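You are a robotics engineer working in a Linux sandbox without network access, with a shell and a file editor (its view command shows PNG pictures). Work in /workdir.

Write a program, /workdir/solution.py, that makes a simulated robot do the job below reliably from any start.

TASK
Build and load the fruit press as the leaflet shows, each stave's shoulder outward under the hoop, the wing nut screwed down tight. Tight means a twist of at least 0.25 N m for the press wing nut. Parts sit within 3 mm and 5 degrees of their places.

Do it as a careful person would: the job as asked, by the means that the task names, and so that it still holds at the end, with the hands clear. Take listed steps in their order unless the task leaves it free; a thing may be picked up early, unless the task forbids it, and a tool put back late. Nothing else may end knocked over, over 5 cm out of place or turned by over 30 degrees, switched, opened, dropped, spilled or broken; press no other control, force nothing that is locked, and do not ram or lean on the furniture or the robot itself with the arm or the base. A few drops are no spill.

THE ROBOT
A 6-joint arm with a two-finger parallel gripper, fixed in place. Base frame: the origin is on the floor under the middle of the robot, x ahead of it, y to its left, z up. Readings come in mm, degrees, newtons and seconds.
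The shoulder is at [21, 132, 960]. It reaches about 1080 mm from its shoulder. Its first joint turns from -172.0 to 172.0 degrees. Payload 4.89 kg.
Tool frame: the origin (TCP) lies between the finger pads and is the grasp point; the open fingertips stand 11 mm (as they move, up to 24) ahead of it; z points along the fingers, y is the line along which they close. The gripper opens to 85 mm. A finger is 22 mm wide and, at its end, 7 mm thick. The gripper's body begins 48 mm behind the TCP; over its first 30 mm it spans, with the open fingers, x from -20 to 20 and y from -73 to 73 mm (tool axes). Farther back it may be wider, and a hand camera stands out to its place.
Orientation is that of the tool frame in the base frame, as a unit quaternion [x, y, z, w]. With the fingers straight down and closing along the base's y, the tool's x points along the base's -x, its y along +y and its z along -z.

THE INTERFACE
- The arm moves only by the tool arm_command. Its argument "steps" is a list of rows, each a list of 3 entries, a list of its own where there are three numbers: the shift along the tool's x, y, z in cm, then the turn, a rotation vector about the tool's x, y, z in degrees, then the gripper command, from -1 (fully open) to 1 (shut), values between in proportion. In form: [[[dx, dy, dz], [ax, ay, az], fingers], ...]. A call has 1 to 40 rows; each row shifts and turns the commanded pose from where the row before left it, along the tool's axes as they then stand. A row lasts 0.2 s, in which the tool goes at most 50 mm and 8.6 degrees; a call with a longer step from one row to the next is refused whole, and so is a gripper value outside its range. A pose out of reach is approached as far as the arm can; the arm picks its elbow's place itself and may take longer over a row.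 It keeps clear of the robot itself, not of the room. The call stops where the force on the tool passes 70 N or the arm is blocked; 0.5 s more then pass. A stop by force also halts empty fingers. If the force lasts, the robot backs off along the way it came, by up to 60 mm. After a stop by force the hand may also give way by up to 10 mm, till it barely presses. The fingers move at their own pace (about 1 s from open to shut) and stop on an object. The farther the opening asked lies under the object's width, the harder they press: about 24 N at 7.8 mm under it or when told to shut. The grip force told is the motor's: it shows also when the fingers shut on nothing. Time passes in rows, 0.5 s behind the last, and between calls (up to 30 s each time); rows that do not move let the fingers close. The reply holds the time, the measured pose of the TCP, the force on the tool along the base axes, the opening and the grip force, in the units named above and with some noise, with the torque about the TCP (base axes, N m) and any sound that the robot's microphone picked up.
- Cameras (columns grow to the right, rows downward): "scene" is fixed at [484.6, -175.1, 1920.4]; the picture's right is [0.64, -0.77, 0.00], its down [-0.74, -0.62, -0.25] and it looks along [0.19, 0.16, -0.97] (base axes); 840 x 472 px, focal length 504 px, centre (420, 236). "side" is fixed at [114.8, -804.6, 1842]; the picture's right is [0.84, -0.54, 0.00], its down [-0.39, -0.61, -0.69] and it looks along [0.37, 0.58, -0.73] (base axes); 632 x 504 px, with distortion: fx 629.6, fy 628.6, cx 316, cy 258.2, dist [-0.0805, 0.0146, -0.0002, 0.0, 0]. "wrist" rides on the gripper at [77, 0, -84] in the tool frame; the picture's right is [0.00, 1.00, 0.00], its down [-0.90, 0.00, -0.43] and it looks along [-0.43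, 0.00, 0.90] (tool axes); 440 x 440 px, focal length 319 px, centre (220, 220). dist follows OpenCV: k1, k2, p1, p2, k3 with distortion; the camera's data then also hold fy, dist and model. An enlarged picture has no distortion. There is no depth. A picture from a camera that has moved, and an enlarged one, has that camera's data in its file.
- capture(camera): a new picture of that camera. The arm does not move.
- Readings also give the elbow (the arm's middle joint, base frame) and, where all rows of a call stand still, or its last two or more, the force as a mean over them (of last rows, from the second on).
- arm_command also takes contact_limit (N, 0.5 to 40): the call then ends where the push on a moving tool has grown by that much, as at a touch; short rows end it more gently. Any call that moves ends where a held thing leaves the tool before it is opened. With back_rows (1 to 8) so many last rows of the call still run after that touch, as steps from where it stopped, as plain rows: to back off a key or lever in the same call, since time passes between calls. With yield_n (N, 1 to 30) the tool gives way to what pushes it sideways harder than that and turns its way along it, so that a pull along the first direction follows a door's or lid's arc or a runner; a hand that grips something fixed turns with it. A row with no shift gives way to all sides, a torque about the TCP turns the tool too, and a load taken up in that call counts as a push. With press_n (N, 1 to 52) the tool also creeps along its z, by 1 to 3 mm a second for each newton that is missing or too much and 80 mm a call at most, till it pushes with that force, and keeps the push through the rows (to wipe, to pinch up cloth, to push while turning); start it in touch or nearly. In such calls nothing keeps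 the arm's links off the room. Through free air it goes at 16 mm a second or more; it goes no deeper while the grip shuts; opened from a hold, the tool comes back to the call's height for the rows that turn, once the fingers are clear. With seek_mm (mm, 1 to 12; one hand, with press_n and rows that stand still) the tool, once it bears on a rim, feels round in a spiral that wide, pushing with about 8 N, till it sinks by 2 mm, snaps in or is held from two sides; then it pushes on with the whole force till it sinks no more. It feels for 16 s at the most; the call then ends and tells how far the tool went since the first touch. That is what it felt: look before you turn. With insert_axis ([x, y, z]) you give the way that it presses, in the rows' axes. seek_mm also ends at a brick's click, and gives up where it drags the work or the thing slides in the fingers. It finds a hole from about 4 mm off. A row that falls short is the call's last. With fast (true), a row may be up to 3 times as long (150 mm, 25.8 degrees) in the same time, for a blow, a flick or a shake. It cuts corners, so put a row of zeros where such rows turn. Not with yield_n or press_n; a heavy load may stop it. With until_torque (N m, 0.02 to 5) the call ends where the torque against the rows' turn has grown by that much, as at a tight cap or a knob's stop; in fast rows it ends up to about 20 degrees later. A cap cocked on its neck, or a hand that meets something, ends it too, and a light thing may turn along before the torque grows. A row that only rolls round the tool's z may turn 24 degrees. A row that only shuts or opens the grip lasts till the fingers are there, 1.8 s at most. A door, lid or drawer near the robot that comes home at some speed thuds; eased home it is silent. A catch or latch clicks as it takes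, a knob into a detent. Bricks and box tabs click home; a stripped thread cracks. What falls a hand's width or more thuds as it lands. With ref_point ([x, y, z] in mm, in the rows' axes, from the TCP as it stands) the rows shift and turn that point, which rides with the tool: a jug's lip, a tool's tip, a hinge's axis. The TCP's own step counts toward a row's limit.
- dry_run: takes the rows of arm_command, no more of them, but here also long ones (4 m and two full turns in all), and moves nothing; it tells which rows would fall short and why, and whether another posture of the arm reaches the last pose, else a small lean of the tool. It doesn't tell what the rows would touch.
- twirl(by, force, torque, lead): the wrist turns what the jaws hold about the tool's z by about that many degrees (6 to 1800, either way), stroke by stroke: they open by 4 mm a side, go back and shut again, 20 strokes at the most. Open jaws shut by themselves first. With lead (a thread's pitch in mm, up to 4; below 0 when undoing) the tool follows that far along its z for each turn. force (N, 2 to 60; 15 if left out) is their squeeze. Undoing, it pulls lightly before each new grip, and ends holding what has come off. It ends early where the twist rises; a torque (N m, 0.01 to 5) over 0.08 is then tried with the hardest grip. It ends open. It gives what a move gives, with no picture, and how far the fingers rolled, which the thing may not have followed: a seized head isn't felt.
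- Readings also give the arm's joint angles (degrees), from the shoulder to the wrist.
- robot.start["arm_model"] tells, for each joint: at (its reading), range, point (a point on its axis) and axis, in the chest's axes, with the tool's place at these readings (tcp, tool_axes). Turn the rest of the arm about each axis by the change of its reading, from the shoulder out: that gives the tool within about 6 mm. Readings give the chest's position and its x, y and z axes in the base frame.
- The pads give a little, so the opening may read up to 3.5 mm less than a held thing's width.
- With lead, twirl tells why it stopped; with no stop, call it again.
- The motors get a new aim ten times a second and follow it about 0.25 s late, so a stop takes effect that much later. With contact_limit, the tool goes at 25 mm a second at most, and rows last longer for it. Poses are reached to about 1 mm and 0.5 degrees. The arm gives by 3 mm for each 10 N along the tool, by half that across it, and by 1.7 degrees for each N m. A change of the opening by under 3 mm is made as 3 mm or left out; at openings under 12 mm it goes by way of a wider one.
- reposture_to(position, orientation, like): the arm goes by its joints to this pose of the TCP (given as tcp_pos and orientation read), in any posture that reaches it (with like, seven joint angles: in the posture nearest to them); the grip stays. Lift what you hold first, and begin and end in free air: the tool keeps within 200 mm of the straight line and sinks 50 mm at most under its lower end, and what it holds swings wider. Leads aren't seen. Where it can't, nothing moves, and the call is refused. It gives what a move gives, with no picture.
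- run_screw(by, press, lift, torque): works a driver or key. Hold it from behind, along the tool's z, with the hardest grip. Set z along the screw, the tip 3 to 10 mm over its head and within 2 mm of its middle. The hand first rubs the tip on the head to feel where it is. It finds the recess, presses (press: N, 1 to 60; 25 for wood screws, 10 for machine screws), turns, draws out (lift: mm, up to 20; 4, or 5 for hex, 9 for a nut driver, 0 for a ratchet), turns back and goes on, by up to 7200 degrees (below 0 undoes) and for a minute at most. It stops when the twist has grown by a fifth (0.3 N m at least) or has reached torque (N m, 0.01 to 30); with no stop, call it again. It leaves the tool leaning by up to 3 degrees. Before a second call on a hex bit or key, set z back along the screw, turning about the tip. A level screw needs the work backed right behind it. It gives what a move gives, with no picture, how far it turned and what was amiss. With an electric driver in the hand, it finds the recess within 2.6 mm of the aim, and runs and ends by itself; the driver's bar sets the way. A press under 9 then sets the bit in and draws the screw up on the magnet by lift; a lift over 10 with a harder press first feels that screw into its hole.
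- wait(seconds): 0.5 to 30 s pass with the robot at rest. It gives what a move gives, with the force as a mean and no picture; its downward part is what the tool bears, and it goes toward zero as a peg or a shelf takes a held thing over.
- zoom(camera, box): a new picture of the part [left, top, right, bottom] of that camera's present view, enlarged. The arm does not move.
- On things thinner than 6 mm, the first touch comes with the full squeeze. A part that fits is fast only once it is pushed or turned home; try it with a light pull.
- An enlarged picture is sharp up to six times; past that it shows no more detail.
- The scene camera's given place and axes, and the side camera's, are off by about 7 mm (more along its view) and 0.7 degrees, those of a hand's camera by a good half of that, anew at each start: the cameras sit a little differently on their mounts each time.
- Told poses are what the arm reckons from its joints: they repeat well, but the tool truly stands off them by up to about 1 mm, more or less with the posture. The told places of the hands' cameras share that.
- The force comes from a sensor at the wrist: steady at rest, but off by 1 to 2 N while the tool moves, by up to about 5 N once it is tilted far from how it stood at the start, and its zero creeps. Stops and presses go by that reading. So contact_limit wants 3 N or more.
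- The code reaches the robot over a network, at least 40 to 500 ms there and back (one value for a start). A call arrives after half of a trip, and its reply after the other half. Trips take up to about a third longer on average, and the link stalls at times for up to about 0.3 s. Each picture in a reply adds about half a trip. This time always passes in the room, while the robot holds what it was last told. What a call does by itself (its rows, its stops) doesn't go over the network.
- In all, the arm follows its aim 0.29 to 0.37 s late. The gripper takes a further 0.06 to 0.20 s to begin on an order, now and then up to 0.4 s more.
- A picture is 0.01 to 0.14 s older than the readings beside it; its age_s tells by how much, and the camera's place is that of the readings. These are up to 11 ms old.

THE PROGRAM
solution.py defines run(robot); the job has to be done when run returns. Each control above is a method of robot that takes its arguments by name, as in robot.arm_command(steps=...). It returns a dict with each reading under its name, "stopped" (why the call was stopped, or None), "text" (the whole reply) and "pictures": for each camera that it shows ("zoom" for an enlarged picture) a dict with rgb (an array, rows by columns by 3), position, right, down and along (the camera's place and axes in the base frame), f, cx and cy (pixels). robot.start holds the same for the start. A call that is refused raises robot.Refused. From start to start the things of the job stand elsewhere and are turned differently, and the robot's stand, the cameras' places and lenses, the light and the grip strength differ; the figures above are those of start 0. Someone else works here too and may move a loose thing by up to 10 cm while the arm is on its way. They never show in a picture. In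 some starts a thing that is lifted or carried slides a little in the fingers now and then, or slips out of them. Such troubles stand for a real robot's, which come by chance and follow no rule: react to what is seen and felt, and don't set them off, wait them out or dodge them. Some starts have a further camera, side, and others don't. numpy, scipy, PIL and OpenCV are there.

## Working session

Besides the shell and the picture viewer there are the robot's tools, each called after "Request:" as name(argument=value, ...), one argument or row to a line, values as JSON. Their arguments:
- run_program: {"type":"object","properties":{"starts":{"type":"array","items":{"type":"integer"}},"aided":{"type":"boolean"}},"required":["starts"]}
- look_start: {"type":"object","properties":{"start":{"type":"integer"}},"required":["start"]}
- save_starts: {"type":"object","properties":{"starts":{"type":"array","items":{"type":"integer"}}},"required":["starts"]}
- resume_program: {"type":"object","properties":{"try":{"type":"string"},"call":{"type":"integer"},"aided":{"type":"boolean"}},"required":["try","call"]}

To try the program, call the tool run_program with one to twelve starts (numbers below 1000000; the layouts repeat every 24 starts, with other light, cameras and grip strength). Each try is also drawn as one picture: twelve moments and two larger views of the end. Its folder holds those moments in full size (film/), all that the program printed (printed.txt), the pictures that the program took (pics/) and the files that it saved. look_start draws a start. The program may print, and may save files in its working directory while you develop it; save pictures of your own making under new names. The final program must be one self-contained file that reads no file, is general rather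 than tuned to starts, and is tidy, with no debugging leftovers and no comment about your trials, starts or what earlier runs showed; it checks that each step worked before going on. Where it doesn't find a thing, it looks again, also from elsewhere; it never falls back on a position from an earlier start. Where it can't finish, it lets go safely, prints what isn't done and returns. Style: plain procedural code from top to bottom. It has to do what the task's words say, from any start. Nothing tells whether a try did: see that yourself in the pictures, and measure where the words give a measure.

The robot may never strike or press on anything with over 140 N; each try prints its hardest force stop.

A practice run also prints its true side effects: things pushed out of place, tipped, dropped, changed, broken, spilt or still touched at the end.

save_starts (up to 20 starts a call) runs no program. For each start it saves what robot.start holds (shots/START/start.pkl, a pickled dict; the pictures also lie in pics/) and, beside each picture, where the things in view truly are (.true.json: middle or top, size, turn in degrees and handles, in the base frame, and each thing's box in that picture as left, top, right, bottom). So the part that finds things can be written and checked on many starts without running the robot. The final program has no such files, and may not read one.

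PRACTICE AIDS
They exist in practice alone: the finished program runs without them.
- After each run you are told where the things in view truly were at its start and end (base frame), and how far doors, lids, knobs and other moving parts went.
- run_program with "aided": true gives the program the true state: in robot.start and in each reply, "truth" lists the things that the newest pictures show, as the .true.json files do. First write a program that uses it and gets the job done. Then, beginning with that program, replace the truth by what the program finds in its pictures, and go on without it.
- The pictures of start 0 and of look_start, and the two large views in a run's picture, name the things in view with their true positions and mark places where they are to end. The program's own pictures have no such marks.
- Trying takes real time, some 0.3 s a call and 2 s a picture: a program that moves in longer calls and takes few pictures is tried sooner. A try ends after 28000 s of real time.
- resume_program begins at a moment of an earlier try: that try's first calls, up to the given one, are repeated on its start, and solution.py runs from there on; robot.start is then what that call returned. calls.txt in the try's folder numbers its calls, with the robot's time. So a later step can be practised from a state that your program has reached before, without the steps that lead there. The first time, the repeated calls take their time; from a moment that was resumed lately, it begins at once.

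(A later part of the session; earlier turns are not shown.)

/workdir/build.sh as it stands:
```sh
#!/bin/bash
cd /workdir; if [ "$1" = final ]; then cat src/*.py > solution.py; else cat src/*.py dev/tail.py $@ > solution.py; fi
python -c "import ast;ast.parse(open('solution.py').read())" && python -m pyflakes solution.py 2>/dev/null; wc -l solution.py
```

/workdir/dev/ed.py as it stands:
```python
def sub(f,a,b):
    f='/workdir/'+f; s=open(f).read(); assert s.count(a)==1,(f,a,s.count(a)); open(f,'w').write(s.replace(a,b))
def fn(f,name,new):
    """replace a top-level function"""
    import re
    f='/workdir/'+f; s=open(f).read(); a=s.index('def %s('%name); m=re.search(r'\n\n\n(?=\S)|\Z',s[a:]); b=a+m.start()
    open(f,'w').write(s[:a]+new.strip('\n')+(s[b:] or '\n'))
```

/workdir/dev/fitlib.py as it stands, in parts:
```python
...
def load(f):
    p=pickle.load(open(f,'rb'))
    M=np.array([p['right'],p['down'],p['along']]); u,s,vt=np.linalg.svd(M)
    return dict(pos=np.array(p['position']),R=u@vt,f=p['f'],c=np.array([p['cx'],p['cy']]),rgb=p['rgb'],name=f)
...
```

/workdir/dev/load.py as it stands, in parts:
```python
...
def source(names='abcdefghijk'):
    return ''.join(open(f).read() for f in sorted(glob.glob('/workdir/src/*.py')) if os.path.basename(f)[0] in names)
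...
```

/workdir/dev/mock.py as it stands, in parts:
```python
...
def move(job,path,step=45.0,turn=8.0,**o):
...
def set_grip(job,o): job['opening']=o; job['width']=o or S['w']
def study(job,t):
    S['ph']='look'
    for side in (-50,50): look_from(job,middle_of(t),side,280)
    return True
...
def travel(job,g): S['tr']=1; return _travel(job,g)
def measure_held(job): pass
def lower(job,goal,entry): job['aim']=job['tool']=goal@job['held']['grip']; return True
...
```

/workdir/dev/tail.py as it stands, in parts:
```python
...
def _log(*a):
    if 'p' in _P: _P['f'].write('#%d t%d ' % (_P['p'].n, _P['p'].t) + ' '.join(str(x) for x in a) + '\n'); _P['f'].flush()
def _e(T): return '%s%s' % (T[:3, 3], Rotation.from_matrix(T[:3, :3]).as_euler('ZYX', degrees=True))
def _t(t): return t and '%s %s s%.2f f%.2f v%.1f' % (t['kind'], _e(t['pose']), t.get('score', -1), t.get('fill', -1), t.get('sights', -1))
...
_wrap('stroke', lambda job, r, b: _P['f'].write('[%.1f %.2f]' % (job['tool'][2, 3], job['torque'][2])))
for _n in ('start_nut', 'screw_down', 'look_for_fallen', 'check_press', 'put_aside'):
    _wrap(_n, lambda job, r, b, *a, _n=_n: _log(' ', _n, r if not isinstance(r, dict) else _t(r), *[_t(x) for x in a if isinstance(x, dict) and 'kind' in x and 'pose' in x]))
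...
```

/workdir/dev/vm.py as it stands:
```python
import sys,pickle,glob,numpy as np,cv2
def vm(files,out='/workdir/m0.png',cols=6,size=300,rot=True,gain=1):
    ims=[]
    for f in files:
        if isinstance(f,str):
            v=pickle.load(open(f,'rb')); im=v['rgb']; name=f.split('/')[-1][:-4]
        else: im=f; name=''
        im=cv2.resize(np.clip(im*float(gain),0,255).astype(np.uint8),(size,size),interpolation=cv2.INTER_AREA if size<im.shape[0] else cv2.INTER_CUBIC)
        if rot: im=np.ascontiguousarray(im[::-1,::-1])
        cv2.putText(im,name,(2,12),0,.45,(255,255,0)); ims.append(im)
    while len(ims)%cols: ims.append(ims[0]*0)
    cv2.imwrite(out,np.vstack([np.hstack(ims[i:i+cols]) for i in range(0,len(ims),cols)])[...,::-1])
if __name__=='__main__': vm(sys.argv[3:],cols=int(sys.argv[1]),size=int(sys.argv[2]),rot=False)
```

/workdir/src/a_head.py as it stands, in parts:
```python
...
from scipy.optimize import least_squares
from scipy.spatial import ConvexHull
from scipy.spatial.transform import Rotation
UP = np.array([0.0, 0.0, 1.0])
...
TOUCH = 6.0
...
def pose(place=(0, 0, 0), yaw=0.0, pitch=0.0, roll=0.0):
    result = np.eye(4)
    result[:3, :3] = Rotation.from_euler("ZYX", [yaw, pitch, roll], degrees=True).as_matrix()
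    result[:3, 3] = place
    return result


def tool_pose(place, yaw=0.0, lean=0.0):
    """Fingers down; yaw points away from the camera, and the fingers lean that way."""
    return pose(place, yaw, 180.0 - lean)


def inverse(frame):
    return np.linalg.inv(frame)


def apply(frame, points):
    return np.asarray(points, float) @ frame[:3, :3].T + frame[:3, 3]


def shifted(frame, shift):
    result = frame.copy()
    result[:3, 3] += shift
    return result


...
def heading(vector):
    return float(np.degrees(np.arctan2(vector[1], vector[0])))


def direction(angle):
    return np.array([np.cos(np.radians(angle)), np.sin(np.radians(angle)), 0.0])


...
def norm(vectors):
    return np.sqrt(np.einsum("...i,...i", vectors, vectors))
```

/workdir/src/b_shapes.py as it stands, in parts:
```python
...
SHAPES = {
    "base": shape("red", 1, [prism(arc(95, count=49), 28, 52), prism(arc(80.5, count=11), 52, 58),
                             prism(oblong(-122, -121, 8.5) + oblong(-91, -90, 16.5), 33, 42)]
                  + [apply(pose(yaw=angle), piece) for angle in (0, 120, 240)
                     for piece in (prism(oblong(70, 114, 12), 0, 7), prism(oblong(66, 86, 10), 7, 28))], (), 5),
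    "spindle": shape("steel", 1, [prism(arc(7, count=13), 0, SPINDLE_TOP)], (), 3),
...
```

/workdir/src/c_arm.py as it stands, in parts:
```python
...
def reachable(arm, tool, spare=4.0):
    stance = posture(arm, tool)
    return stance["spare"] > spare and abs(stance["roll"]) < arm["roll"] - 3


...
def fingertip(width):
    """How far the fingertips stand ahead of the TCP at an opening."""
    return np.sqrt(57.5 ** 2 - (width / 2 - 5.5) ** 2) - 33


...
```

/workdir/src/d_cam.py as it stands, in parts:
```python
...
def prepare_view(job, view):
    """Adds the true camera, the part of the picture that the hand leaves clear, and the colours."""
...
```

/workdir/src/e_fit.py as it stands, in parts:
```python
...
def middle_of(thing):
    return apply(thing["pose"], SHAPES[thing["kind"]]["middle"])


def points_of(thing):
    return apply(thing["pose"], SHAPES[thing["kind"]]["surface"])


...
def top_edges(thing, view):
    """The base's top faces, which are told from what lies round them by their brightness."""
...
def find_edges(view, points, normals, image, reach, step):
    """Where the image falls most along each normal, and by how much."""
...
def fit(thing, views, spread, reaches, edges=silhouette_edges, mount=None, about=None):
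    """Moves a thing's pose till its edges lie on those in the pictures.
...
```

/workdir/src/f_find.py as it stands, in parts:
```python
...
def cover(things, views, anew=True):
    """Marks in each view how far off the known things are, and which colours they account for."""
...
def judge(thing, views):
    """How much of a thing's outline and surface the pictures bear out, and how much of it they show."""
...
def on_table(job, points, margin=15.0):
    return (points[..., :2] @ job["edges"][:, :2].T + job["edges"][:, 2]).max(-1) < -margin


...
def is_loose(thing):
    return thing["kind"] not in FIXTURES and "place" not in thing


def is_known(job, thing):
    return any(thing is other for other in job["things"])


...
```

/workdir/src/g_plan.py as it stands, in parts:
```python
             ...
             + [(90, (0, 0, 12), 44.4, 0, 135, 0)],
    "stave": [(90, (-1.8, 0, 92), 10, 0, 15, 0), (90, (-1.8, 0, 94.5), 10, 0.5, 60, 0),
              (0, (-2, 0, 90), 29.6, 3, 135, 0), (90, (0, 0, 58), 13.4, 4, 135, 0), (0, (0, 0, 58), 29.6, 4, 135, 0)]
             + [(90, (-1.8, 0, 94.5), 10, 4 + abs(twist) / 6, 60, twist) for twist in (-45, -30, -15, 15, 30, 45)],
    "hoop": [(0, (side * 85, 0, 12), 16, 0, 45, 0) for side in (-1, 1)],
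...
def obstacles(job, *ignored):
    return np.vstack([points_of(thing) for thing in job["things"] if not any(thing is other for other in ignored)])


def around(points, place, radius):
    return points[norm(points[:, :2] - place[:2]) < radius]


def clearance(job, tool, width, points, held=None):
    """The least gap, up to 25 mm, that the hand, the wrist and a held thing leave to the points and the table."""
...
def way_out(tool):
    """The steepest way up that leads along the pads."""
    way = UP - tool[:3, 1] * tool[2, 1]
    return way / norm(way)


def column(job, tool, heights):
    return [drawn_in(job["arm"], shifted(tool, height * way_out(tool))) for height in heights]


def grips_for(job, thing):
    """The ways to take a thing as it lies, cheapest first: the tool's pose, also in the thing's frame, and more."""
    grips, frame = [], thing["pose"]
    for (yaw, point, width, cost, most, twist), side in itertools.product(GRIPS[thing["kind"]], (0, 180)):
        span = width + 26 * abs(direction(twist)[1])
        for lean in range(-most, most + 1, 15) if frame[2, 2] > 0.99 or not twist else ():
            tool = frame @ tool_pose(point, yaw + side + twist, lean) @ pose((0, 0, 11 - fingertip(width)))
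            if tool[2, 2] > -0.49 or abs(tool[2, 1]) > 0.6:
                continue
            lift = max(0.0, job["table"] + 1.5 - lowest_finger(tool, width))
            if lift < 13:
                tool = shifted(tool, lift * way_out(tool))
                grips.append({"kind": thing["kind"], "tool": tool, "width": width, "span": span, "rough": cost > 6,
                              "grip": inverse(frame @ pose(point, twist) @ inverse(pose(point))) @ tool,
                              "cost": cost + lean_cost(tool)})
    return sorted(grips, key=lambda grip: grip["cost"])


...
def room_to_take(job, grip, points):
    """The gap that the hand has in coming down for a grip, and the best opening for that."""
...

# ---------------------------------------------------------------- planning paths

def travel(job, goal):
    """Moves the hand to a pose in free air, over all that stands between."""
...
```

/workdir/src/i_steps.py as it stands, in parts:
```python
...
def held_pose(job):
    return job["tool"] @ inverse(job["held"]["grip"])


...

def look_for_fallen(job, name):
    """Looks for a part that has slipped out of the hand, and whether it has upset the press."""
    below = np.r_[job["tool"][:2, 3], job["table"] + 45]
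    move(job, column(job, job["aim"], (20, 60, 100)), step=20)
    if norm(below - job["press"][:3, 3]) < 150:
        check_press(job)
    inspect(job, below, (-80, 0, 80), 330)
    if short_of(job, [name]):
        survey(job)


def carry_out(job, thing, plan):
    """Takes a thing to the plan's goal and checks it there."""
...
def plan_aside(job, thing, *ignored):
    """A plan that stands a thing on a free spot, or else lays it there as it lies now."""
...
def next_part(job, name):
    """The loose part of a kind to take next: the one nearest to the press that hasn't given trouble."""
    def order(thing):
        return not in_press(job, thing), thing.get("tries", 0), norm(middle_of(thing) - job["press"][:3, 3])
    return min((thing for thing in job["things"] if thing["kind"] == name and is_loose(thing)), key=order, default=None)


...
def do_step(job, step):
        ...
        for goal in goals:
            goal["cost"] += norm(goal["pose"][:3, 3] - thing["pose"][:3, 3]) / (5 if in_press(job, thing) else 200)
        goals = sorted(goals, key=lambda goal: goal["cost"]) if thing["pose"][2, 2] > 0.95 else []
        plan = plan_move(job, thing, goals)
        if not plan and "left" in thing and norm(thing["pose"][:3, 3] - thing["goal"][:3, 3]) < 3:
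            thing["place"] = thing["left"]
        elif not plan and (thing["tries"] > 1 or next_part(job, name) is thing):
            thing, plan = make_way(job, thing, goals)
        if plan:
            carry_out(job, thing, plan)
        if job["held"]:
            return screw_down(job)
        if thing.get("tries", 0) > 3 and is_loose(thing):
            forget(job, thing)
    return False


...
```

```bash
cd /workdir; python - <<'E'
import sys; sys.path.insert(0,'dev')
from ed import *
sub('src/g_plan.py','''    "stave": [(90, (-1.8, 0, 92), 10, 0, 15, 0), (90, (-1.8, 0, 94.5), 10, 0.5, 60, 0),
              (0, (-2, 0, 90), 29.6, 3, 135, 0), (90, (0, 0, 58), 13.4, 4, 135, 0), (0, (0, 0, 58), 29.6, 4, 135, 0)]
''','''    "stave": [(90, (-1.8, 0, 92), 10, 0, 15, 0), (90, (-1.8, 0, 94.5), 10, 0.5, 135, 0), (0, (-2, 0, 90), 29.6, 3, 135, 0)]
             + [(yaw, (0, 0, height), width, 4 + abs(height - 58) / 14, 135, 0)
                for yaw, width in ((90, 13.4), (0, 29.6)) for height in (8, 24, 40, 58, 72)]
''')
sub('src/g_plan.py','''            if lift < 13:
                tool = shifted(tool, lift * way_out(tool))
                grips''','''            tool = shifted(tool, lift * way_out(tool))
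            own = apply(inverse(tool) @ frame, SHAPES[thing["kind"]]["surface"])
            if lift < 13 and not np.any((own[:, 2] < -28) & (abs(own[:, 0]) < 22)):
                grips''')
E
cat > dev/rs.py <<'E'
def _resume(robot, run, n):
    import glob
    d = glob.glob('/workdir/runs/%s*' % run)[0]
    job = _pk.load(open(d + '/v%04d.pkl' % n, 'rb'))['job']; job['robot'] = robot
    if 'bare' not in job: job['bare'] = _pk.load(open(sorted(glob.glob(d + '/state_*.pkl'))[0], 'rb'))['bare']
    return job
E
cat > dev/t10.py <<'E'
from load import *
exec(source()); exec(open('rs.py').read()); import pickle as _pk
job=_resume(None,sys.argv[1],int(sys.argv[2]))
for t in job['things']:
    if is_loose(t) and t['pose'][2,2]<.99:
        t0=time.time(); print(t['kind'],middle_of(t),len(grips_for(job,t))); p=plan_aside(job,t); print(time.time()-t0)
        if p: print(p['grip'][:3,3],p['tool'][:3,2],p['total'],p['goal']['pose'][:3,2:].T, room_to_take(job,p,obstacles(job,t)))
E
cd dev; ls ../runs/018_start26/v03[12]*; python t10.py 018_start26 324
```

```text
../runs/018_start26/v0312.pkl
../runs/018_start26/v0318.pkl
../runs/018_start26/v0320.pkl
../runs/018_start26/v0322.pkl
../runs/018_start26/v0324.pkl
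../runs/018_start26/v0327.pkl
../runs/018_start26/v0329.pkl
stave [771.06 146.37 746.9 ] 96
9.047439575195312
[18.54  0.   24.  ] [ 0. -0. -1.] 13.683887886665197 [[ -0.99  -0.16  -0.  ]
 [726.02 283.77 746.89]] (np.float64(6.650155158683396), np.float64(43.6))
```

```bash
cd /workdir; python - <<'E'
import sys; sys.path.insert(0,'dev')
from ed import *
sub('src/a_head.py','import ConvexHull','import ConvexHull, KDTree')
sub('src/g_plan.py','''# ---------------------------------------------------------------- planning paths
''','''def plan_drag(job, thing):
    """Where to press the shut fingers on a lying thing, and the shift that draws it into the open; or None."""
    points, own = around(obstacles(job, thing), middle_of(thing), 400), points_of(thing)
    solid, best = KDTree(points), None
    plan = KDTree(points[:, :2])
    least = min(3.0, solid.query(own)[0].min()) - 0.5
    shifts = [length * direction(angle) for length in (50, 90) for angle in range(0, 360, 10)]
    shifts = [shift for shift in shifts if on_table(job, middle_of(thing) + shift, 60)
              and all(solid.query(own[::3] + share * shift)[0].min() > least for share in (0.1, 0.25, 0.5, 0.75, 1))]
    rooms = [np.mean(np.minimum(plan.query((own[::9] + shift)[:, :2])[0], 80)) for shift in shifts]
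    axis = thing["pose"][:3, np.ptp(SHAPES[thing["kind"]]["corners"], axis=0).argmax()]
    for offset, yaw, lean in itertools.product((0, -14, 14, -28, 28), range(0, 360, 30), (0, 20)):
        place = middle_of(thing) + offset * axis
        place[2] = around(own, place, 10)[:, 2].max(initial=job["table"])
        tool = tool_pose(place, yaw, lean) @ pose((0, 0, -fingertip(0)))
        for index in np.argsort(rooms)[::-1][:8]:
            merit = rooms[index] - abs(offset) / 2 - lean / 4
            frames = column(job, tool, (60, 30)) + [shifted(tool, share * shifts[index]) for share in (0, 0.3, 0.6, 1)]
            if (not best or merit > best[0]) and all(
                    reachable(job["arm"], frame) and clearance(job, frame, 0, points) > 3 for frame in frames):
                best = merit, tool, shifts[index]
    return best and best[1:]


# ---------------------------------------------------------------- planning paths
''')
sub('src/i_steps.py','''def look_for_fallen(''','''def drag(job, thing, tool, shift):
    """Presses lightly on a lying thing and draws it over the table."""
    job["opening"] = 0
    travel(job, column(job, tool, [60])[0])
    move(job, column(job, tool, [20]), step=20)
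    if not move(job, [shifted(tool, -6 * UP)], step=3, contact_limit=TOUCH):
        move(job, [shifted(job["aim"], shift)], step=4, contact_limit=20)
        thing["pose"] = shifted(thing["pose"], (job["tool"][:3, 3] - tool[:3, 3]) * (1, 1, 0))
    move(job, column(job, job["aim"], (20, 50, 80)), step=20)


def look_for_fallen(''')
E
cat > dev/x_drag.py <<'E'
exec(open('/workdir/dev/rs.py').read())
def _test(robot):
    job = _resume(robot, '018_start26', 324)
    t = next_part(job, 'stave')
    for k in range(2):
        t0 = _time.process_time(); p = plan_drag(job, t); _log('drag', _time.process_time() - t0, p and (_e(p[0]), p[1]))
        if p: drag(job, t, *p)
        _log(_t(t)); study(job, t); _log(_t(t))
E
./build.sh dev/x_drag.py; sed -n 322,326p runs/018_start26/calls.txt | cut -c1-100
```

```text
1733 solution.py
322 860.8 s capture
323 864.8 s arm_command
324 865.1 s capture
325 881.0 s arm_command
326 882.6 s arm_command
```

Request:
resume_program(
  try="018_start26",
  call=324,
  aided=true,
)

```text
start 26: the program ran to its end; ended at 922 s after 17 calls; force stops 0; side effects: none; picture: runs/019_start26/film.png
truly, at the start (base frame, mm): oak stave middle [695.0, 253.0, 792.0], turned -61.0 degrees; oak stave middle [646.0, 65.0, 792.0], turned -177.0 degrees; oak stave middle [940.0, 337.0, 792.0], turned -91.0 degrees; oak stave middle [877.0, 52.0, 792.0], turned -171.0 degrees; oak stave middle [805.0, 442.0, 792.0], turned -174.0 degrees; oak stave middle [628.0, 252.0, 792.0], turned -71.0 degrees; oak stave middle [941.0, 289.0, 792.0], turned 137.0 degrees; oak stave middle [906.0, -63.0, 792.0], turned 171.0 degrees; oak stave middle [845.0, 127.0, 792.0], turned 162.0 degrees; oak stave middle [864.0, 420.0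, 792.0], turned -105.0 degrees; pulp bundle middle [593.0, 2.0, 771.0], turned -98.0 degrees; half-moon board middle [629.0, 349.0, 747.0], turned -93.0 degrees; pulp bundle middle [665.0, 183.0, 771.0], turned 93.0 degrees; half-moon board middle [649.0, 500.0, 747.0], turned 153.0 degrees; press block middle [774.0, -178.0, 751.0], turned 145.0 degrees; press block middle [580.0, -398.0, 751.0], turned 59.0 degrees
truly, at the end (base frame, mm): oak stave middle [798.0, -52.0, 834.0], turned -54.0 degrees; oak stave middle [763.0, 150.0, 747.0], turned 144.0 degrees; oak stave middle [723.0, 52.0, 834.0], turned 125.0 degrees; oak stave middle [798.0, 52.0, 834.0], turned 56.0 degrees; oak stave middle [699.0, -19.0, 834.0], turned -163.0 degrees; oak stave middle [760.0, -64.0, 834.0], turned -90.0 degrees; oak stave middle [760.0, 64.0, 834.0], turned 90.0 degrees; oak stave middle [821.0, -20.0, 834.0], turned -17.0 degrees; oak stave middle [821.0, 19.0, 834.0], turned 18.0 degrees; oak stave middle [700.0, 20.0, 834.0], turned 162.0 degrees; pulp bundle middle [761.0, -29.0, 813.0], turned -90.0 degrees; half-moon board middle [760.0, -31.0, 851.0], turned -90.0 degrees; pulp bundle middle [761.0, 29.0, 813.0], turned 89.0 degrees; half-moon board middle [761.0, 31.0, 851.0], turned 90.0 degrees; press block middle [774.0, -178.0, 751.0], turned 145.0 degrees; press block middle [580.0, -398.0, 751.0], turned 59.0 degrees
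```

```bash
cd /workdir; cat runs/019_start26/log.txt | cut -c1-200; cut -c1-170 runs/019_start26/calls.log
```

```text
#0 t0 drag 0.9458394170000002 ('[771.1 146.4 777.8][180.   0. 180.]', array([-77.9,  45. ,   0. ]))
#5 t884 stave [651.1 222.5 746.9][118.1 -90.   26. ] s0.94 f0.98 v1.8
#13 t904 inspect 4s [693. 192.] [7, 9, 11, 13] st84 short []
#13 t904 stave [740.9 166.5 746.9][-41.4 -90.    6. ] s0.09 f0.37 v4.0
#13 t904 drag 0.9945626919999997 ('[698.9 196.4 777.8][180.   0. 180.]', array([-68.9,  57.9,   0. ]))
#17 t922 stave [740.9 166.5 746.9][-41.4 -90.    6. ] s0.09 f0.37 v4.0
#17 t922 stave [740.9 166.5 746.9][-41.4 -90.    6. ] s0.09 f0.37 v4.0
#17 t922 END cpu 9
#1 arm_ {'steps': 26} t872.5 p[770.8, 146.5, 837.3] F[0.0, -0.1, -0.5] T[0.01, 0.0, 0.0] w0.0/26.5  
#2 arm_ {'steps': 3} t874.0 p[770.8, 146.4, 797.7] F[-0.3, -0.1, 0.2] T[0.01, -0.03, 0.01] w0.0/26.0  
#3 arm_ {'steps': 10, 'contact_limit': 6.0} t876.8 p[770.6, 146.4, 777.4] F[0.7, -0.3, -0.5] T[0.04, 0.1, 0.02] w0.0/26.4 stopped in row 10: TOUCH 
#4 arm_ {'steps': 24, 'contact_limit': 20} t882.6 p[692.8, 192.3, 777.9] F[0.1, -0.1, -1.0] T[0.01, 0.03, 0.0] w0.0/26.2  
#5 arm_ {'steps': 7} t884.9 p[692.3, 192.3, 857.5] F[0.0, -0.2, -0.2] T[0.02, 0.01, 0.0] w0.0/26.6  
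#6 arm_ {'steps': 23} t890.5 p[709.9, 244.8, 889.8] F[1.0, -0.4, -0.3] T[0.06, 0.15, -0.03] w84.8/0.0  
#7 capt {'camera': 'wrist'} tNone pNone FNone TNone wNone/None  
#8 arm_ {'steps': 14} t895.0 p[644.8, 218.2, 889.9] F[0.4, -1.0, -1.1] T[0.12, 0.03, 0.01] w84.8/0.0  
#9 capt {'camera': 'wrist'} tNone pNone FNone TNone wNone/None  
#10 arm_ {'steps': 16} t899.7 p[666.6, 144.5, 889.8] F[0.0, -0.2, -1.0] T[0.04, -0.03, 0.0] w84.8/0.0  
#11 capt {'camera': 'wrist'} tNone pNone FNone TNone wNone/None  
#12 arm_ {'steps': 14} t904.1 p[736.2, 159.3, 890.0] F[-0.3, 0.2, -1.0] T[-0.01, 0.0, 0.01] w84.8/0.0  
#13 capt {'camera': 'wrist'} tNone pNone FNone TNone wNone/None  
#14 arm_ {'steps': 27} t915.4 p[698.7, 196.9, 838.1] F[0.2, -0.2, 0.0] T[0.03, 0.03, 0.0] w0.0/28.0  
#15 arm_ {'steps': 4} t917.1 p[698.9, 196.1, 797.7] F[0.6, 0.2, -0.4] T[-0.02, 0.08, 0.01] w0.0/27.6  
#16 arm_ {'steps': 10, 'contact_limit': 6.0} t920.0 p[699.2, 196.4, 771.1] F[0.2, -0.8, 0.1] T[0.11, 0.02, 0.0] w0.0/27.4  
#17 arm_ {'steps': 6} t922.1 p[699.1, 196.4, 851.4] F[0.2, -0.6, -1.3] T[0.08, 0.02, -0.01] w0.0/28.0  
```

```bash
cd /workdir; python - <<'E'
import sys; sys.path.insert(0,'dev')
from ed import *
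sub('src/i_steps.py','step=4, contact_limit=20)','step=4, press_n=6)')
sub('dev/x_drag.py',"""    t = next_part(job, 'stave')
    for k in range(2):
""","""    for k in range(2):
        t = next_part(job, 'stave')
""")
E
./build.sh dev/x_drag.py
```

```text
1733 solution.py
```

Request:
resume_program(
  try="018_start26",
  call=324,
  aided=true,
)

```text
start 26: the program ran to its end; ended at 944 s after 26 calls; force stops 0; side effects: none; picture: runs/020_start26/film.png
truly, at the start (base frame, mm): oak stave middle [695.0, 253.0, 792.0], turned -61.0 degrees; oak stave middle [646.0, 65.0, 792.0], turned -177.0 degrees; oak stave middle [940.0, 337.0, 792.0], turned -91.0 degrees; oak stave middle [877.0, 52.0, 792.0], turned -171.0 degrees; oak stave middle [805.0, 442.0, 792.0], turned -174.0 degrees; oak stave middle [628.0, 252.0, 792.0], turned -71.0 degrees; oak stave middle [941.0, 289.0, 792.0], turned 137.0 degrees; oak stave middle [906.0, -63.0, 792.0], turned 171.0 degrees; oak stave middle [845.0, 127.0, 792.0], turned 162.0 degrees; oak stave middle [864.0, 420.0, 792.0], turned -105.0 degrees; pulp bundle middle [593.0, 2.0, 771.0], turned -98.0 degrees; half-moon board middle [629.0, 349.0, 747.0], turned -93.0 degrees; pulp bundle middle [665.0, 183.0, 771.0], turned 93.0 degrees; half-moon board middle [649.0, 500.0, 747.0], turned 153.0 degrees; press block middle [774.0, -178.0, 751.0], turned 145.0 degrees; press block middle [580.0, -398.0, 751.0], turned 59.0 degrees
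truly, at the end (base frame, mm): oak stave middle [798.0, -52.0, 834.0], turned -54.0 degrees; oak stave middle [619.0, 235.0, 747.0], turned 144.0 degrees; oak stave middle [723.0, 52.0, 834.0], turned 125.0 degrees; oak stave middle [798.0, 52.0, 834.0], turned 56.0 degrees; oak stave middle [699.0, -19.0, 834.0], turned -163.0 degrees; oak stave middle [760.0, -64.0, 834.0], turned -90.0 degrees; oak stave middle [760.0, 64.0, 834.0], turned 90.0 degrees; oak stave middle [821.0, -20.0, 834.0], turned -17.0 degrees; oak stave middle [821.0, 19.0, 834.0], turned 18.0 degrees; oak stave middle [700.0, 20.0, 834.0], turned 162.0 degrees; half-moon board middle [760.0, -31.0, 851.0], turned -90.0 degrees; pulp bundle middle [761.0, 29.0, 813.0], turned 89.0 degrees; half-moon board middle [761.0, 31.0, 851.0], turned 90.0 degrees; press block middle [774.0, -178.0, 751.0], turned 145.0 degrees; press block middle [580.0, -398.0, 751.0], turned 59.0 degrees; press block middle [675.0, -553.0, 751.0], turned 73.0 degrees
```

```bash
cd /workdir; cat runs/020_start26/log.txt | cut -c1-200; grep -v capt runs/020_start26/calls.log | grep -E 'press|contact' | cut -c1-170
```

```text
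#0 t0 drag 0.8520625659999999 ('[771.1 146.4 777.8][180.   0. 180.]', array([-77.9,  45. ,   0. ]))
#5 t884 stave [652.1 222.9 746.9][118.1 -90.   26. ] s0.94 f0.98 v1.8
#13 t903 inspect 2s [694. 193.] [7, 9, 11, 13] st82 short []
#13 t903 stave [654.1 222.1 746.8][125.3 -90.   18.4] s0.83 f0.98 v4.0
#13 t903 drag 1.0854285910000003 ('[695.6 191.5 777.7][180.   0. 180.]', array([-77.9,  45. ,   0. ]))
#18 t924 stave [577.7 266.  746.8][125.3 -90.   18.4] s0.83 f0.98 v4.0
#26 t943 inspect 1s [619. 235.] [20, 22, 24, 26] st84 short []
#26 t943 stave [577.4 265.9 746.8][137.5 -90.    6.1] s0.84 f0.97 v4.0
#26 t943 END cpu 7
#3 arm_ {'steps': 10, 'contact_limit': 6.0} t876.6 p[770.3, 146.4, 777.4] F[0.5, -0.1, 0.6] T[0.0, 0.08, 0.01] w0.0/24.8 stopped in row 9: TOUCH 
#4 arm_ {'steps': 24, 'press_n': 6} t882.3 p[693.8, 192.7, 777.6] F[1.0, -1.0, 5.3] T[0.05, 0.07, 0.0] w0.0/24.1  
#16 arm_ {'steps': 10, 'contact_limit': 6.0} t917.0 p[695.7, 191.8, 777.6] F[-4.0, -0.5, 7.3] T[0.02, -0.01, -0.01] w0.0/26.3 stopped in row 10: TOUCH 
#17 arm_ {'steps': 24, 'press_n': 6} t922.7 p[619.2, 235.4, 777.5] F[1.9, -1.8, 5.9] T[0.0, -0.01, 0.0] w0.0/23.7  
```

```bash
cd /workdir; python - <<'E'
import sys; sys.path.insert(0,'dev')
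from ed import *
sub('src/i_steps.py','''        if plan:
            carry_out(job, thing, plan)
        if job["held"]:''','''            if not plan and is_known(job, thing) and (way := plan_drag(job, thing)):
                drag(job, thing, *way)
        if plan:
            carry_out(job, thing, plan)
        if job["held"]:''')
sub('src/g_plan.py','''    solid, best = KDTree(points), None
    plan = KDTree(points[:, :2])
''','''    if own[:, 2].min() > job["table"] + 10 or middle_of(thing)[2] > job["table"] + 0.55 * np.ptp(own[:, :2], axis=0).max():
        return None
    solid, plan, best = KDTree(points), KDTree(points[:, :2]), None
''')
sub('src/g_plan.py','''middle_of(thing)[2] > job["table"] + 0.55 * np.ptp(own[:, :2], axis=0).max():''','''np.ptp(own[:, 2]) > 0.55 * np.ptp(own[:, :2], axis=0).max():''')
sub('dev/tail.py',"'check_press', 'put_aside')","'check_press', 'put_aside', 'drag')")
E
cat > dev/x_drop.py <<'E'
_R = np.random.default_rng(int(_time.time())); _D = {'p': {'stave': 0.35, 'pulp bundle': 0.4, 'board': 0.4, 'block': 0.4, 'hoop': 0.6, 'wing nut': 0.6}}
_move0 = move
def move(job, path, step=45.0, turn=8.0, **o):
    h = job['held']
    if h and step == 21 and not o and not h.get('rolled'):
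        h['rolled'] = 1
        if h['moves'] == 1 and not _D.get(h['kind'] + 'last') and _R.random() < _D['p'][h['kind']] and len(path) > 5:
            _D[h['kind'] + 'last'] = 1
            k = int(_R.integers(3, min(len(path), 24)))
            if not _move0(job, path[:k], step): return False
            job['opening'] = min(85, job['width'] + 14)
            _move0(job, path[k:k + 2] or path[-1:], step)
            set_grip(job, job['opening']); set_grip(job, 0); job['aim'] = job['tool']
            _log('!! INJECT', h['kind'], job['tool'][:3, 3].round(), 'foot', round(held_pose(job)[2, 3] - job['table']), 'r', round(norm((job['tool'] - job['press'])[:2, 3])), 'w', job['width'])
            return False
        _D[h['kind'] + 'last'] = 0
    return _move0(job, path, step, turn, **o)
E
sed -i "s/|fallen|aside|/|fallen|aside|drag|/" lf; ./build.sh dev/x_drop.py; cd dev; timeout 500 python mock.py 30 | tail -5
```

```text
1745 solution.py
Traceback (most recent call last):
  File "/workdir/dev/mock.py", line 60, in <module>
    res=[int(do_step(job,step)) for step in leaflet_steps()]
             ~~~~~~~^^^^^^^^^^
  File "<string>", line 1636, in do_step
  File "<string>", line 1394, in carry_out
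  File "<string>", line 1345, in set_down
TypeError: measure_held() takes 1 positional argument but 2 were given
```

```bash
cd /workdir/dev; sed -i 's/def measure_held(job): pass/def measure_held(job,*a): pass/' mock.py; timeout 500 python mock.py 30 | tail -5
```

```text
30 [1, 1, 1, 1, 1, 1, 1] 157s rows 2641 {'look': 25.0, 'go': 25.0, 'down': 7.8, 'leave': 0.4} [] 
    pu(118/200 r40 g2) pu(74/83 r41 g2) bo(114/200 r44 g2) bo(74/187 r56 g2) wi*ASIDE*(11/12 r15 g10) st(65/70 r30 g13) st(41/117 r37 g17) st(7/70 r28 g16) st(26/69 r23 g17) st(45/69 r32 g17) st(47/70 r24 g17) st(44/69 r40 g17) st(7/69 r39 g17) st(7/70 r37 g17) st(7/69 r48 g17) ho(119/200 r38 g12) bl(136/166 r28 g2) bl(157/200 r35 g2) bl(86/167 r33 g3) bl(80/200 r47 g3) wi(160/200 r36 g12)
```

Request:
run_program(
  starts=[30,31],
  aided=true,
)

```text
start 30: the program crashed; ended at 329 s after 132 calls; force stops 0; side effects: none; picture: runs/021_start30/film.png
truly, at the start (base frame, mm): oak stave middle [775.0, 474.0, 792.0], turned 14.0 degrees; oak stave middle [651.0, -35.0, 792.0], turned 30.0 degrees; oak stave middle [670.0, 17.0, 792.0], turned -72.0 degrees; oak stave middle [824.0, 409.0, 792.0], turned -136.0 degrees; oak stave middle [920.0, 16.0, 792.0], turned -100.0 degrees; oak stave middle [994.0, 195.0, 792.0], turned 61.0 degrees; oak stave middle [979.0, 303.0, 792.0], turned -175.0 degrees; oak stave middle [963.0, 22.0, 792.0], turned -5.0 degrees; oak stave middle [855.0, 457.0, 792.0], turned -100.0 degrees; oak stave middle [642.0, 64.0, 792.0], turned -71.0 degrees; pulp bundle middle [743.0, 117.0, 771.0], turned -82.0 degrees; half-moon board middle [730.0, 285.0, 747.0], turned -90.0 degrees; pulp bundle middle [724.0, 209.0, 771.0], turned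 -91.0 degrees; half-moon board middle [721.0, 353.0, 747.0], turned -84.0 degrees; press block middle [676.0, -360.0, 751.0], turned 132.0 degrees; press block middle [644.0, -112.0, 751.0], turned 86.0 degrees
truly, at the end (base frame, mm): oak stave middle [775.0, 474.0, 792.0], turned 14.0 degrees; oak stave middle [651.0, -35.0, 792.0], turned 30.0 degrees; oak stave middle [670.0, 17.0, 792.0], turned -72.0 degrees; oak stave middle [824.0, 409.0, 792.0], turned -136.0 degrees; oak stave middle [920.0, 16.0, 792.0], turned -100.0 degrees; oak stave middle [994.0, 195.0, 792.0], turned 61.0 degrees; oak stave middle [979.0, 303.0, 792.0], turned -175.0 degrees; oak stave middle [963.0, 22.0, 792.0], turned -5.0 degrees; oak stave middle [855.0, 457.0, 792.0], turned -100.0 degrees; oak stave middle [642.0, 64.0, 792.0], turned -71.0 degrees; pulp bundle middle [810.0, -80.0, 813.0], turned -90.0 degrees; half-moon board middle [810.0, -80.0, 851.0], turned -90.0 degrees; pulp bundle middle [811.0, -20.0, 813.0], turned 89.0 degrees; half-moon board middle [747.0, 171.0, 747.0], turned -172.0 degrees; press block middle [676.0, -360.0, 751.0], turned 132.0 degrees; press block middle [644.0, -112.0, 751.0], turned 86.0 degrees
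Traceback (most recent call last):
  File "solution.py", line 1727, in run
    try: (globals().get('_test') or _run)(_P['p'])
         ~~~~~~~~~~~~~~~~~~~~~~~~~~~~~~~~^^^^^^^^^
  File "solution.py", line 1662, in run
    while steps and do_step(job, steps[0]):
                    ~~~~~~~^^^^^^^^^^^^^^^
  File "solution.py", line 1697, in g
    r = f(job, *a, **k); _P['dt'] = _time.process_time() - t0; after(job, r, before, *a); return r
  File "solution.py", line 1636, in do_step
    carry_out(job, thing, plan)
    ~~~~~~~~~^^^^^^^^^^^^^^^^^^
  File "solution.py", line 1394, in carry_out
    if not set_down(job, goal) or goal.get("threaded") and not start_nut(job):
           ~~~~~~~~^^^^^^^^^^^
  File "solution.py", line 1335, in set_down
    if carry(job, waiting_pose(job, goal)) or not holding(job):
                  ~~~~~~~~~~~~^^^^^^^^^^^
  File "solution.py", line 1323, in waiting_pose
    tool = frame @ job["held"]["grip"]
                   ~~~~~~~~~~~^^^^^^^^
TypeError: 'NoneType' object is not subscriptable

start 31: the program ran to its end; ended at 37 s after 18 calls; force stops 0; side effects: none; picture: runs/021_start31/film.png
truly, at the start (base frame, mm): oak stave middle [915.0, 236.0, 792.0], turned 91.0 degrees; oak stave middle [810.0, 60.0, 792.0], turned -82.0 degrees; oak stave middle [535.0, 244.0, 792.0], turned -13.0 degrees; oak stave middle [857.0, 37.0, 792.0], turned -170.0 degrees; oak stave middle [812.0, -97.0, 792.0], turned -64.0 degrees; oak stave middle [638.0, 119.0, 792.0], turned 31.0 degrees; oak stave middle [978.0, 269.0, 792.0], turned -32.0 degrees; oak stave middle [877.0, 122.0, 792.0], turned 51.0 degrees; oak stave middle [930.0, 385.0, 792.0], turned -152.0 degrees; oak stave middle [849.0, -20.0, 792.0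], turned 32.0 degrees; pulp bundle middle [561.0, -57.0, 771.0], turned 162.0 degrees; half-moon board middle [606.0, 354.0, 747.0], turned 92.0 degrees; pulp bundle middle [619.0, 277.0, 771.0], turned 74.0 degrees; half-moon board middle [729.0, 475.0, 747.0], turned 17.0 degrees; press block middle [880.0, -423.0, 751.0], turned -40.0 degrees; press block middle [660.0, -523.0, 751.0], turned 98.0 degrees
truly, at the end (base frame, mm): oak stave middle [915.0, 236.0, 792.0], turned 91.0 degrees; oak stave middle [810.0, 60.0, 792.0], turned -82.0 degrees; oak stave middle [535.0, 244.0, 792.0], turned -13.0 degrees; oak stave middle [857.0, 37.0, 792.0], turned -170.0 degrees; oak stave middle [812.0, -97.0, 792.0], turned -64.0 degrees; oak stave middle [638.0, 119.0, 792.0], turned 31.0 degrees; oak stave middle [978.0, 269.0, 792.0], turned -32.0 degrees; oak stave middle [877.0, 122.0, 792.0], turned 51.0 degrees; oak stave middle [930.0, 385.0, 792.0], turned -152.0 degrees; oak stave middle [849.0, -20.0, 792.0], turned 32.0 degrees; pulp bundle middle [561.0, -57.0, 771.0], turned 162.0 degrees; half-moon board middle [606.0, 354.0, 747.0], turned 92.0 degrees; pulp bundle middle [619.0, 277.0, 771.0], turned 74.0 degrees; half-moon board middle [729.0, 475.0, 747.0], turned 17.0 degrees; press block middle [880.0, -423.0, 751.0], turned -40.0 degrees; press block middle [660.0, -523.0, 751.0], turned 98.0 degrees
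Not done: the press was not found.
```

```bash
cd /workdir; ./lf 021_start30 021_start31
```

```text
== 021_start30
#42 survey 26s  le68 ra83 pu85 bo82 bo86 pu87 st89 st71 st87 st84 st90 st87 st86 st87 st85 st88 bl93 bl89 bl85 bl84 wi85 ho59
#73 TAKE False pulp bundle [724.3 208.7 740.4][-90.6 -0. -0.] s0.83
#130 !! INJECT board [738. 178. 776.] foot 10 r 238 w 43.1
#130 carry False 3.1s [738. 178. 776.]
#131 !! stopped in row 3: the held thing left the tool [737.5, 178.0, 786.7] w 26.0
== 021_start31
```

```bash
cd /workdir; cat runs/021_start31/log.txt; cd dev; cat t9.py; K=1 python t9.py 021_start31:2 021_start31:4 021_start31:6 021_start31:8 021_start31:10 021_start31:12 021_start31:14 021_start31:16 021_start31:18
```

```text
#18 t36 calibrate False base [710. -51. 740.][ 0.5 -0.  -0. ] s0.45 f0.90 v5.3 [-1.6 -3.4 -5.4  0.1  0.7 -0.5]
#18 t36 END cpu 4
from load import *
exec(source()); G=globals(); ims=[]
for a in sys.argv[1:]:
    r,n=a.split(':'); d=glob.glob('/workdir/runs/%s*'%r)[0]
    v=pickle.load(open(d+'/v%04d.pkl'%int(n),'rb')); job=v['job']; prepare_view(job,v)
    T=[t for t in job['things'] if t['kind'] not in ('base','spindle')]
    ims.append(overlay(v,T,G,int(os.environ.get('K',1))))
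    if os.environ.get('L'): ims.append(labels(v))
show(ims,4)
```

View /workdir/m0.png

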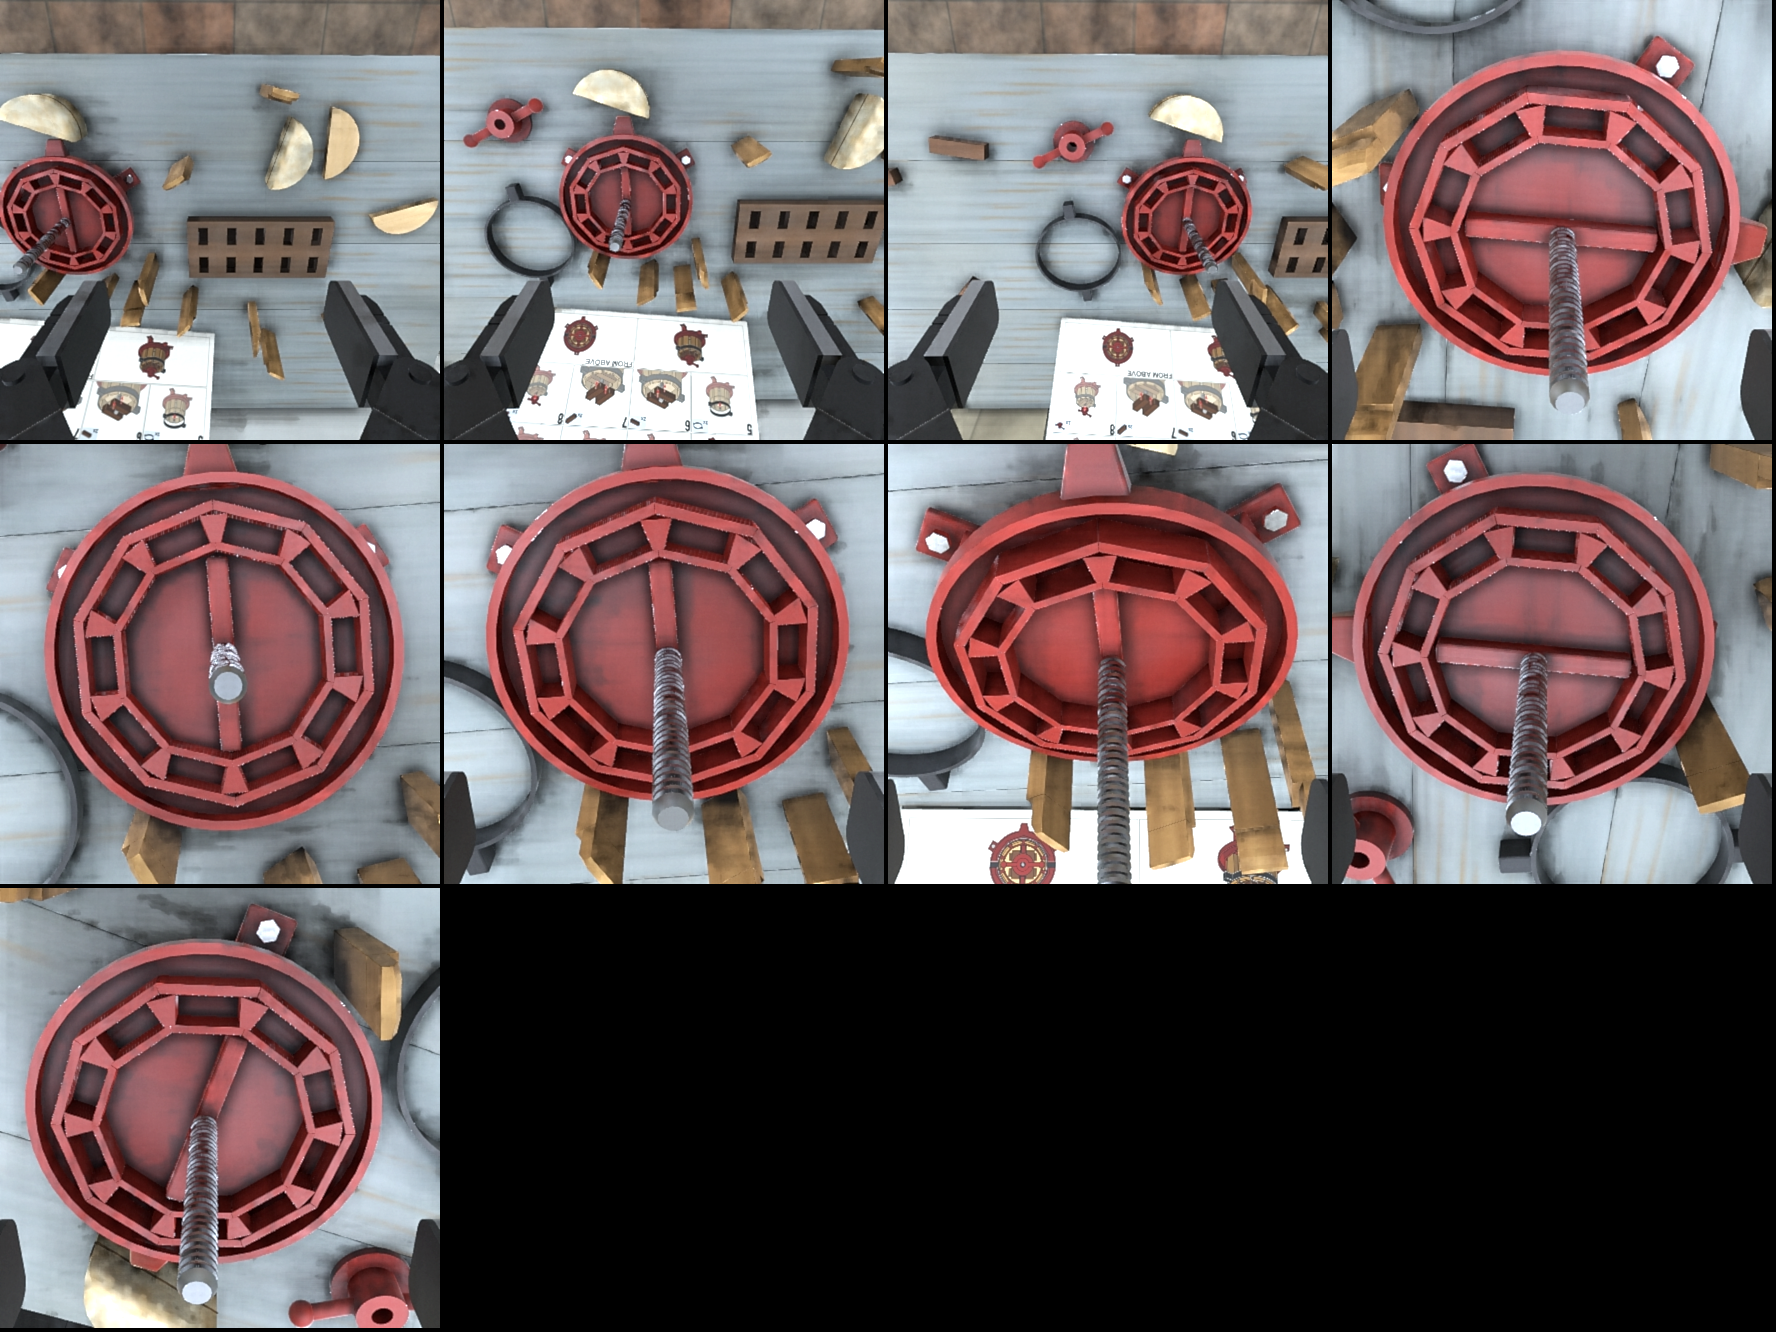

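```bash
cd /workdir; grep -h calibrate runs/01[5-9]*/log.txt runs/02*/log.txt | cut -c1-150; cat > dev/t11.py <<'E'
from load import *
exec(source())
for d in sorted(glob.glob('/workdir/runs/01[678]*')+glob.glob('/workdir/runs/02[1-9]*')):
    if not os.path.exists(d+'/v0018.pkl') or not os.path.exists(d+'/v0008.pkl'): continue
    V=[pickle.load(open(d+'/v%04d.pkl'%n,'rb')) for n in range(8,19,2)]; job=V[0]['job']
    for v in V: prepare_view(job,v)
    b0=job['things'][0]; o=[]
    for yaw in (0,18,120):
        base=dict(b0,pose=b0['pose']@pose(yaw=yaw))
        for v in V: v['camera']=v['told']
        m=fit(base,V,(20,20,20,.01,.01,5),(12,8,6,4,3),mount=np.zeros(6))
        m=fit(base,V,(20,20,20,.01,.01,5),(3,2,2,1.5,1,1,.7,.7),top_edges,m)
        s=np.mean([np.mean(find_edges(v,*top_edges(base,v),2.0,2.0)[1]>.15) for v in V]); cover([],V)
        o.append('%.2f/%.2f %s y%.1f'%(s,judge(base,V),base['pose'][:3,3].round(1),heading(base['pose'][:3,0])))
    print(d[-11:],' | '.join(o))
E
cd dev; python t11.py
```

```text
#18 t31 calibrate True base [759.3 -49.6 739.8][0.1 0.  0. ] s0.48 f0.89 v5.3 [-0.8 -5.5  4.3 -0.2  0.1 -0.6]
#18 t36 calibrate True base [760.2   0.7 740.2][-0.1 -0.   0. ] s0.47 f0.87 v5.3 [-1.2 -2.  -7.4  0.3 -0.1  0.2]
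#18 t33 calibrate True base [660.1   0.1 739.9][-0.1 -0.  -0. ] s0.47 f0.89 v5.1 [ 2.   1.6  7.6 -0.3  0.2  0.2]
#18 t31 calibrate True base [759.3 -49.7 740. ][0.1 0.  0. ] s0.48 f0.89 v5.3 [-0.7 -5.4  4.1 -0.2  0.1 -0.6]
#18 t33 calibrate True base [660.1   0.1 739.8][-0. -0. -0.] s0.47 f0.90 v5.1 [ 1.8  1.4  7.7 -0.3  0.3  0.2]
#18 t36 calibrate True base [760.2   0.6 740.2][-0. -0.  0.] s0.47 f0.87 v5.3 [-1.5 -2.1 -7.4  0.3 -0.   0.1]
#18 t37 calibrate True base [ 659.8 -101.   740.3][-0.3 -0.  -0. ] s0.46 f0.91 v5.2 [ 0.3  0.8  3.  -0.1 -0.1 -0.1]
#18 t37 calibrate True base [760.2   0.7 740.2][-0. -0.  0.] s0.47 f0.88 v5.3 [-1.5 -2.  -7.5  0.3  0.   0.1]
#18 t38 calibrate True base [ 810.3 -100.8  740.8][ 0.2 -0.  -0. ] s0.49 f0.91 v5.2 [-0.7 -1.4  4.  -0.3 -0.  -0.3]
#18 t38 calibrate True base [ 659.9 -101.   740.2][-0.3 -0.  -0. ] s0.46 f0.91 v5.3 [ 0.2  0.7  3.1 -0.1 -0.1 -0.1]
#18 t31 calibrate True base [810.  -49.5 740.4][ 0.2 -0.   0. ] s0.48 f0.87 v5.3 [ 0.1  1.3  0.3  0.1 -0.2  0.5]
#18 t36 calibrate False base [710. -51. 740.][ 0.5 -0.  -0. ] s0.45 f0.90 v5.3 [-1.6 -3.4 -5.4  0.1  0.7 -0.5]
016_start24 0.94/0.48 [759.3 -49.7 740. ] y0.1 | 0.49/0.43 [759.4 -49.6 740.1] y12.0 | 0.54/0.40 [759.3 -49.6 740. ] y116.7
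016_start27 0.92/0.47 [660.1   0.1 739.8] y-0.0 | 0.51/0.41 [660.2   0.1 739.8] y12.2 | 0.85/0.41 [660.1   0.1 739.8] y108.0
017_start26 0.94/0.47 [760.2   0.6 740.2] y-0.0 | 0.50/0.43 [760.2   0.6 740.1] y12.4 | 0.88/0.40 [760.2   0.6 740.2] y108.0
017_start29 0.94/0.46 [ 659.8 -101.   740.3] y-0.3 | 0.51/0.44 [ 659.9 -101.   740.4] y12.4 | 0.88/0.42 [ 659.8 -101.   740.3] y108.1
018_start26 0.93/0.47 [760.2   0.7 740.2] y-0.0 | 0.55/0.43 [760.2   0.7 740.1] y8.2 | 0.87/0.40 [760.2   0.7 740.2] y108.0
018_start28 0.92/0.49 [ 810.3 -100.8  740.8] y0.2 | 0.51/0.44 [ 810.3 -100.8  740.9] y11.9 | 0.86/0.42 [ 810.3 -100.8  740.8] y108.4
018_start29 0.94/0.46 [ 659.9 -101.   740.2] y-0.3 | 0.50/0.44 [ 659.9 -101.   740.4] y11.4 | 0.87/0.41 [ 659.8 -101.   740.3] y108.4
021_start30 0.93/0.48 [810.  -49.5 740.4] y0.2 | 0.51/0.45 [810.  -49.5 740.4] y11.3 | 0.72/0.45 [810.  -49.5 740.5] y110.9
021_start31 0.93/0.45 [710. -51. 740.] y0.5 | 0.51/0.39 [710.  -51.  740.2] y11.6 | 0.73/0.38 [710.  -51.  740.2] y110.8
```

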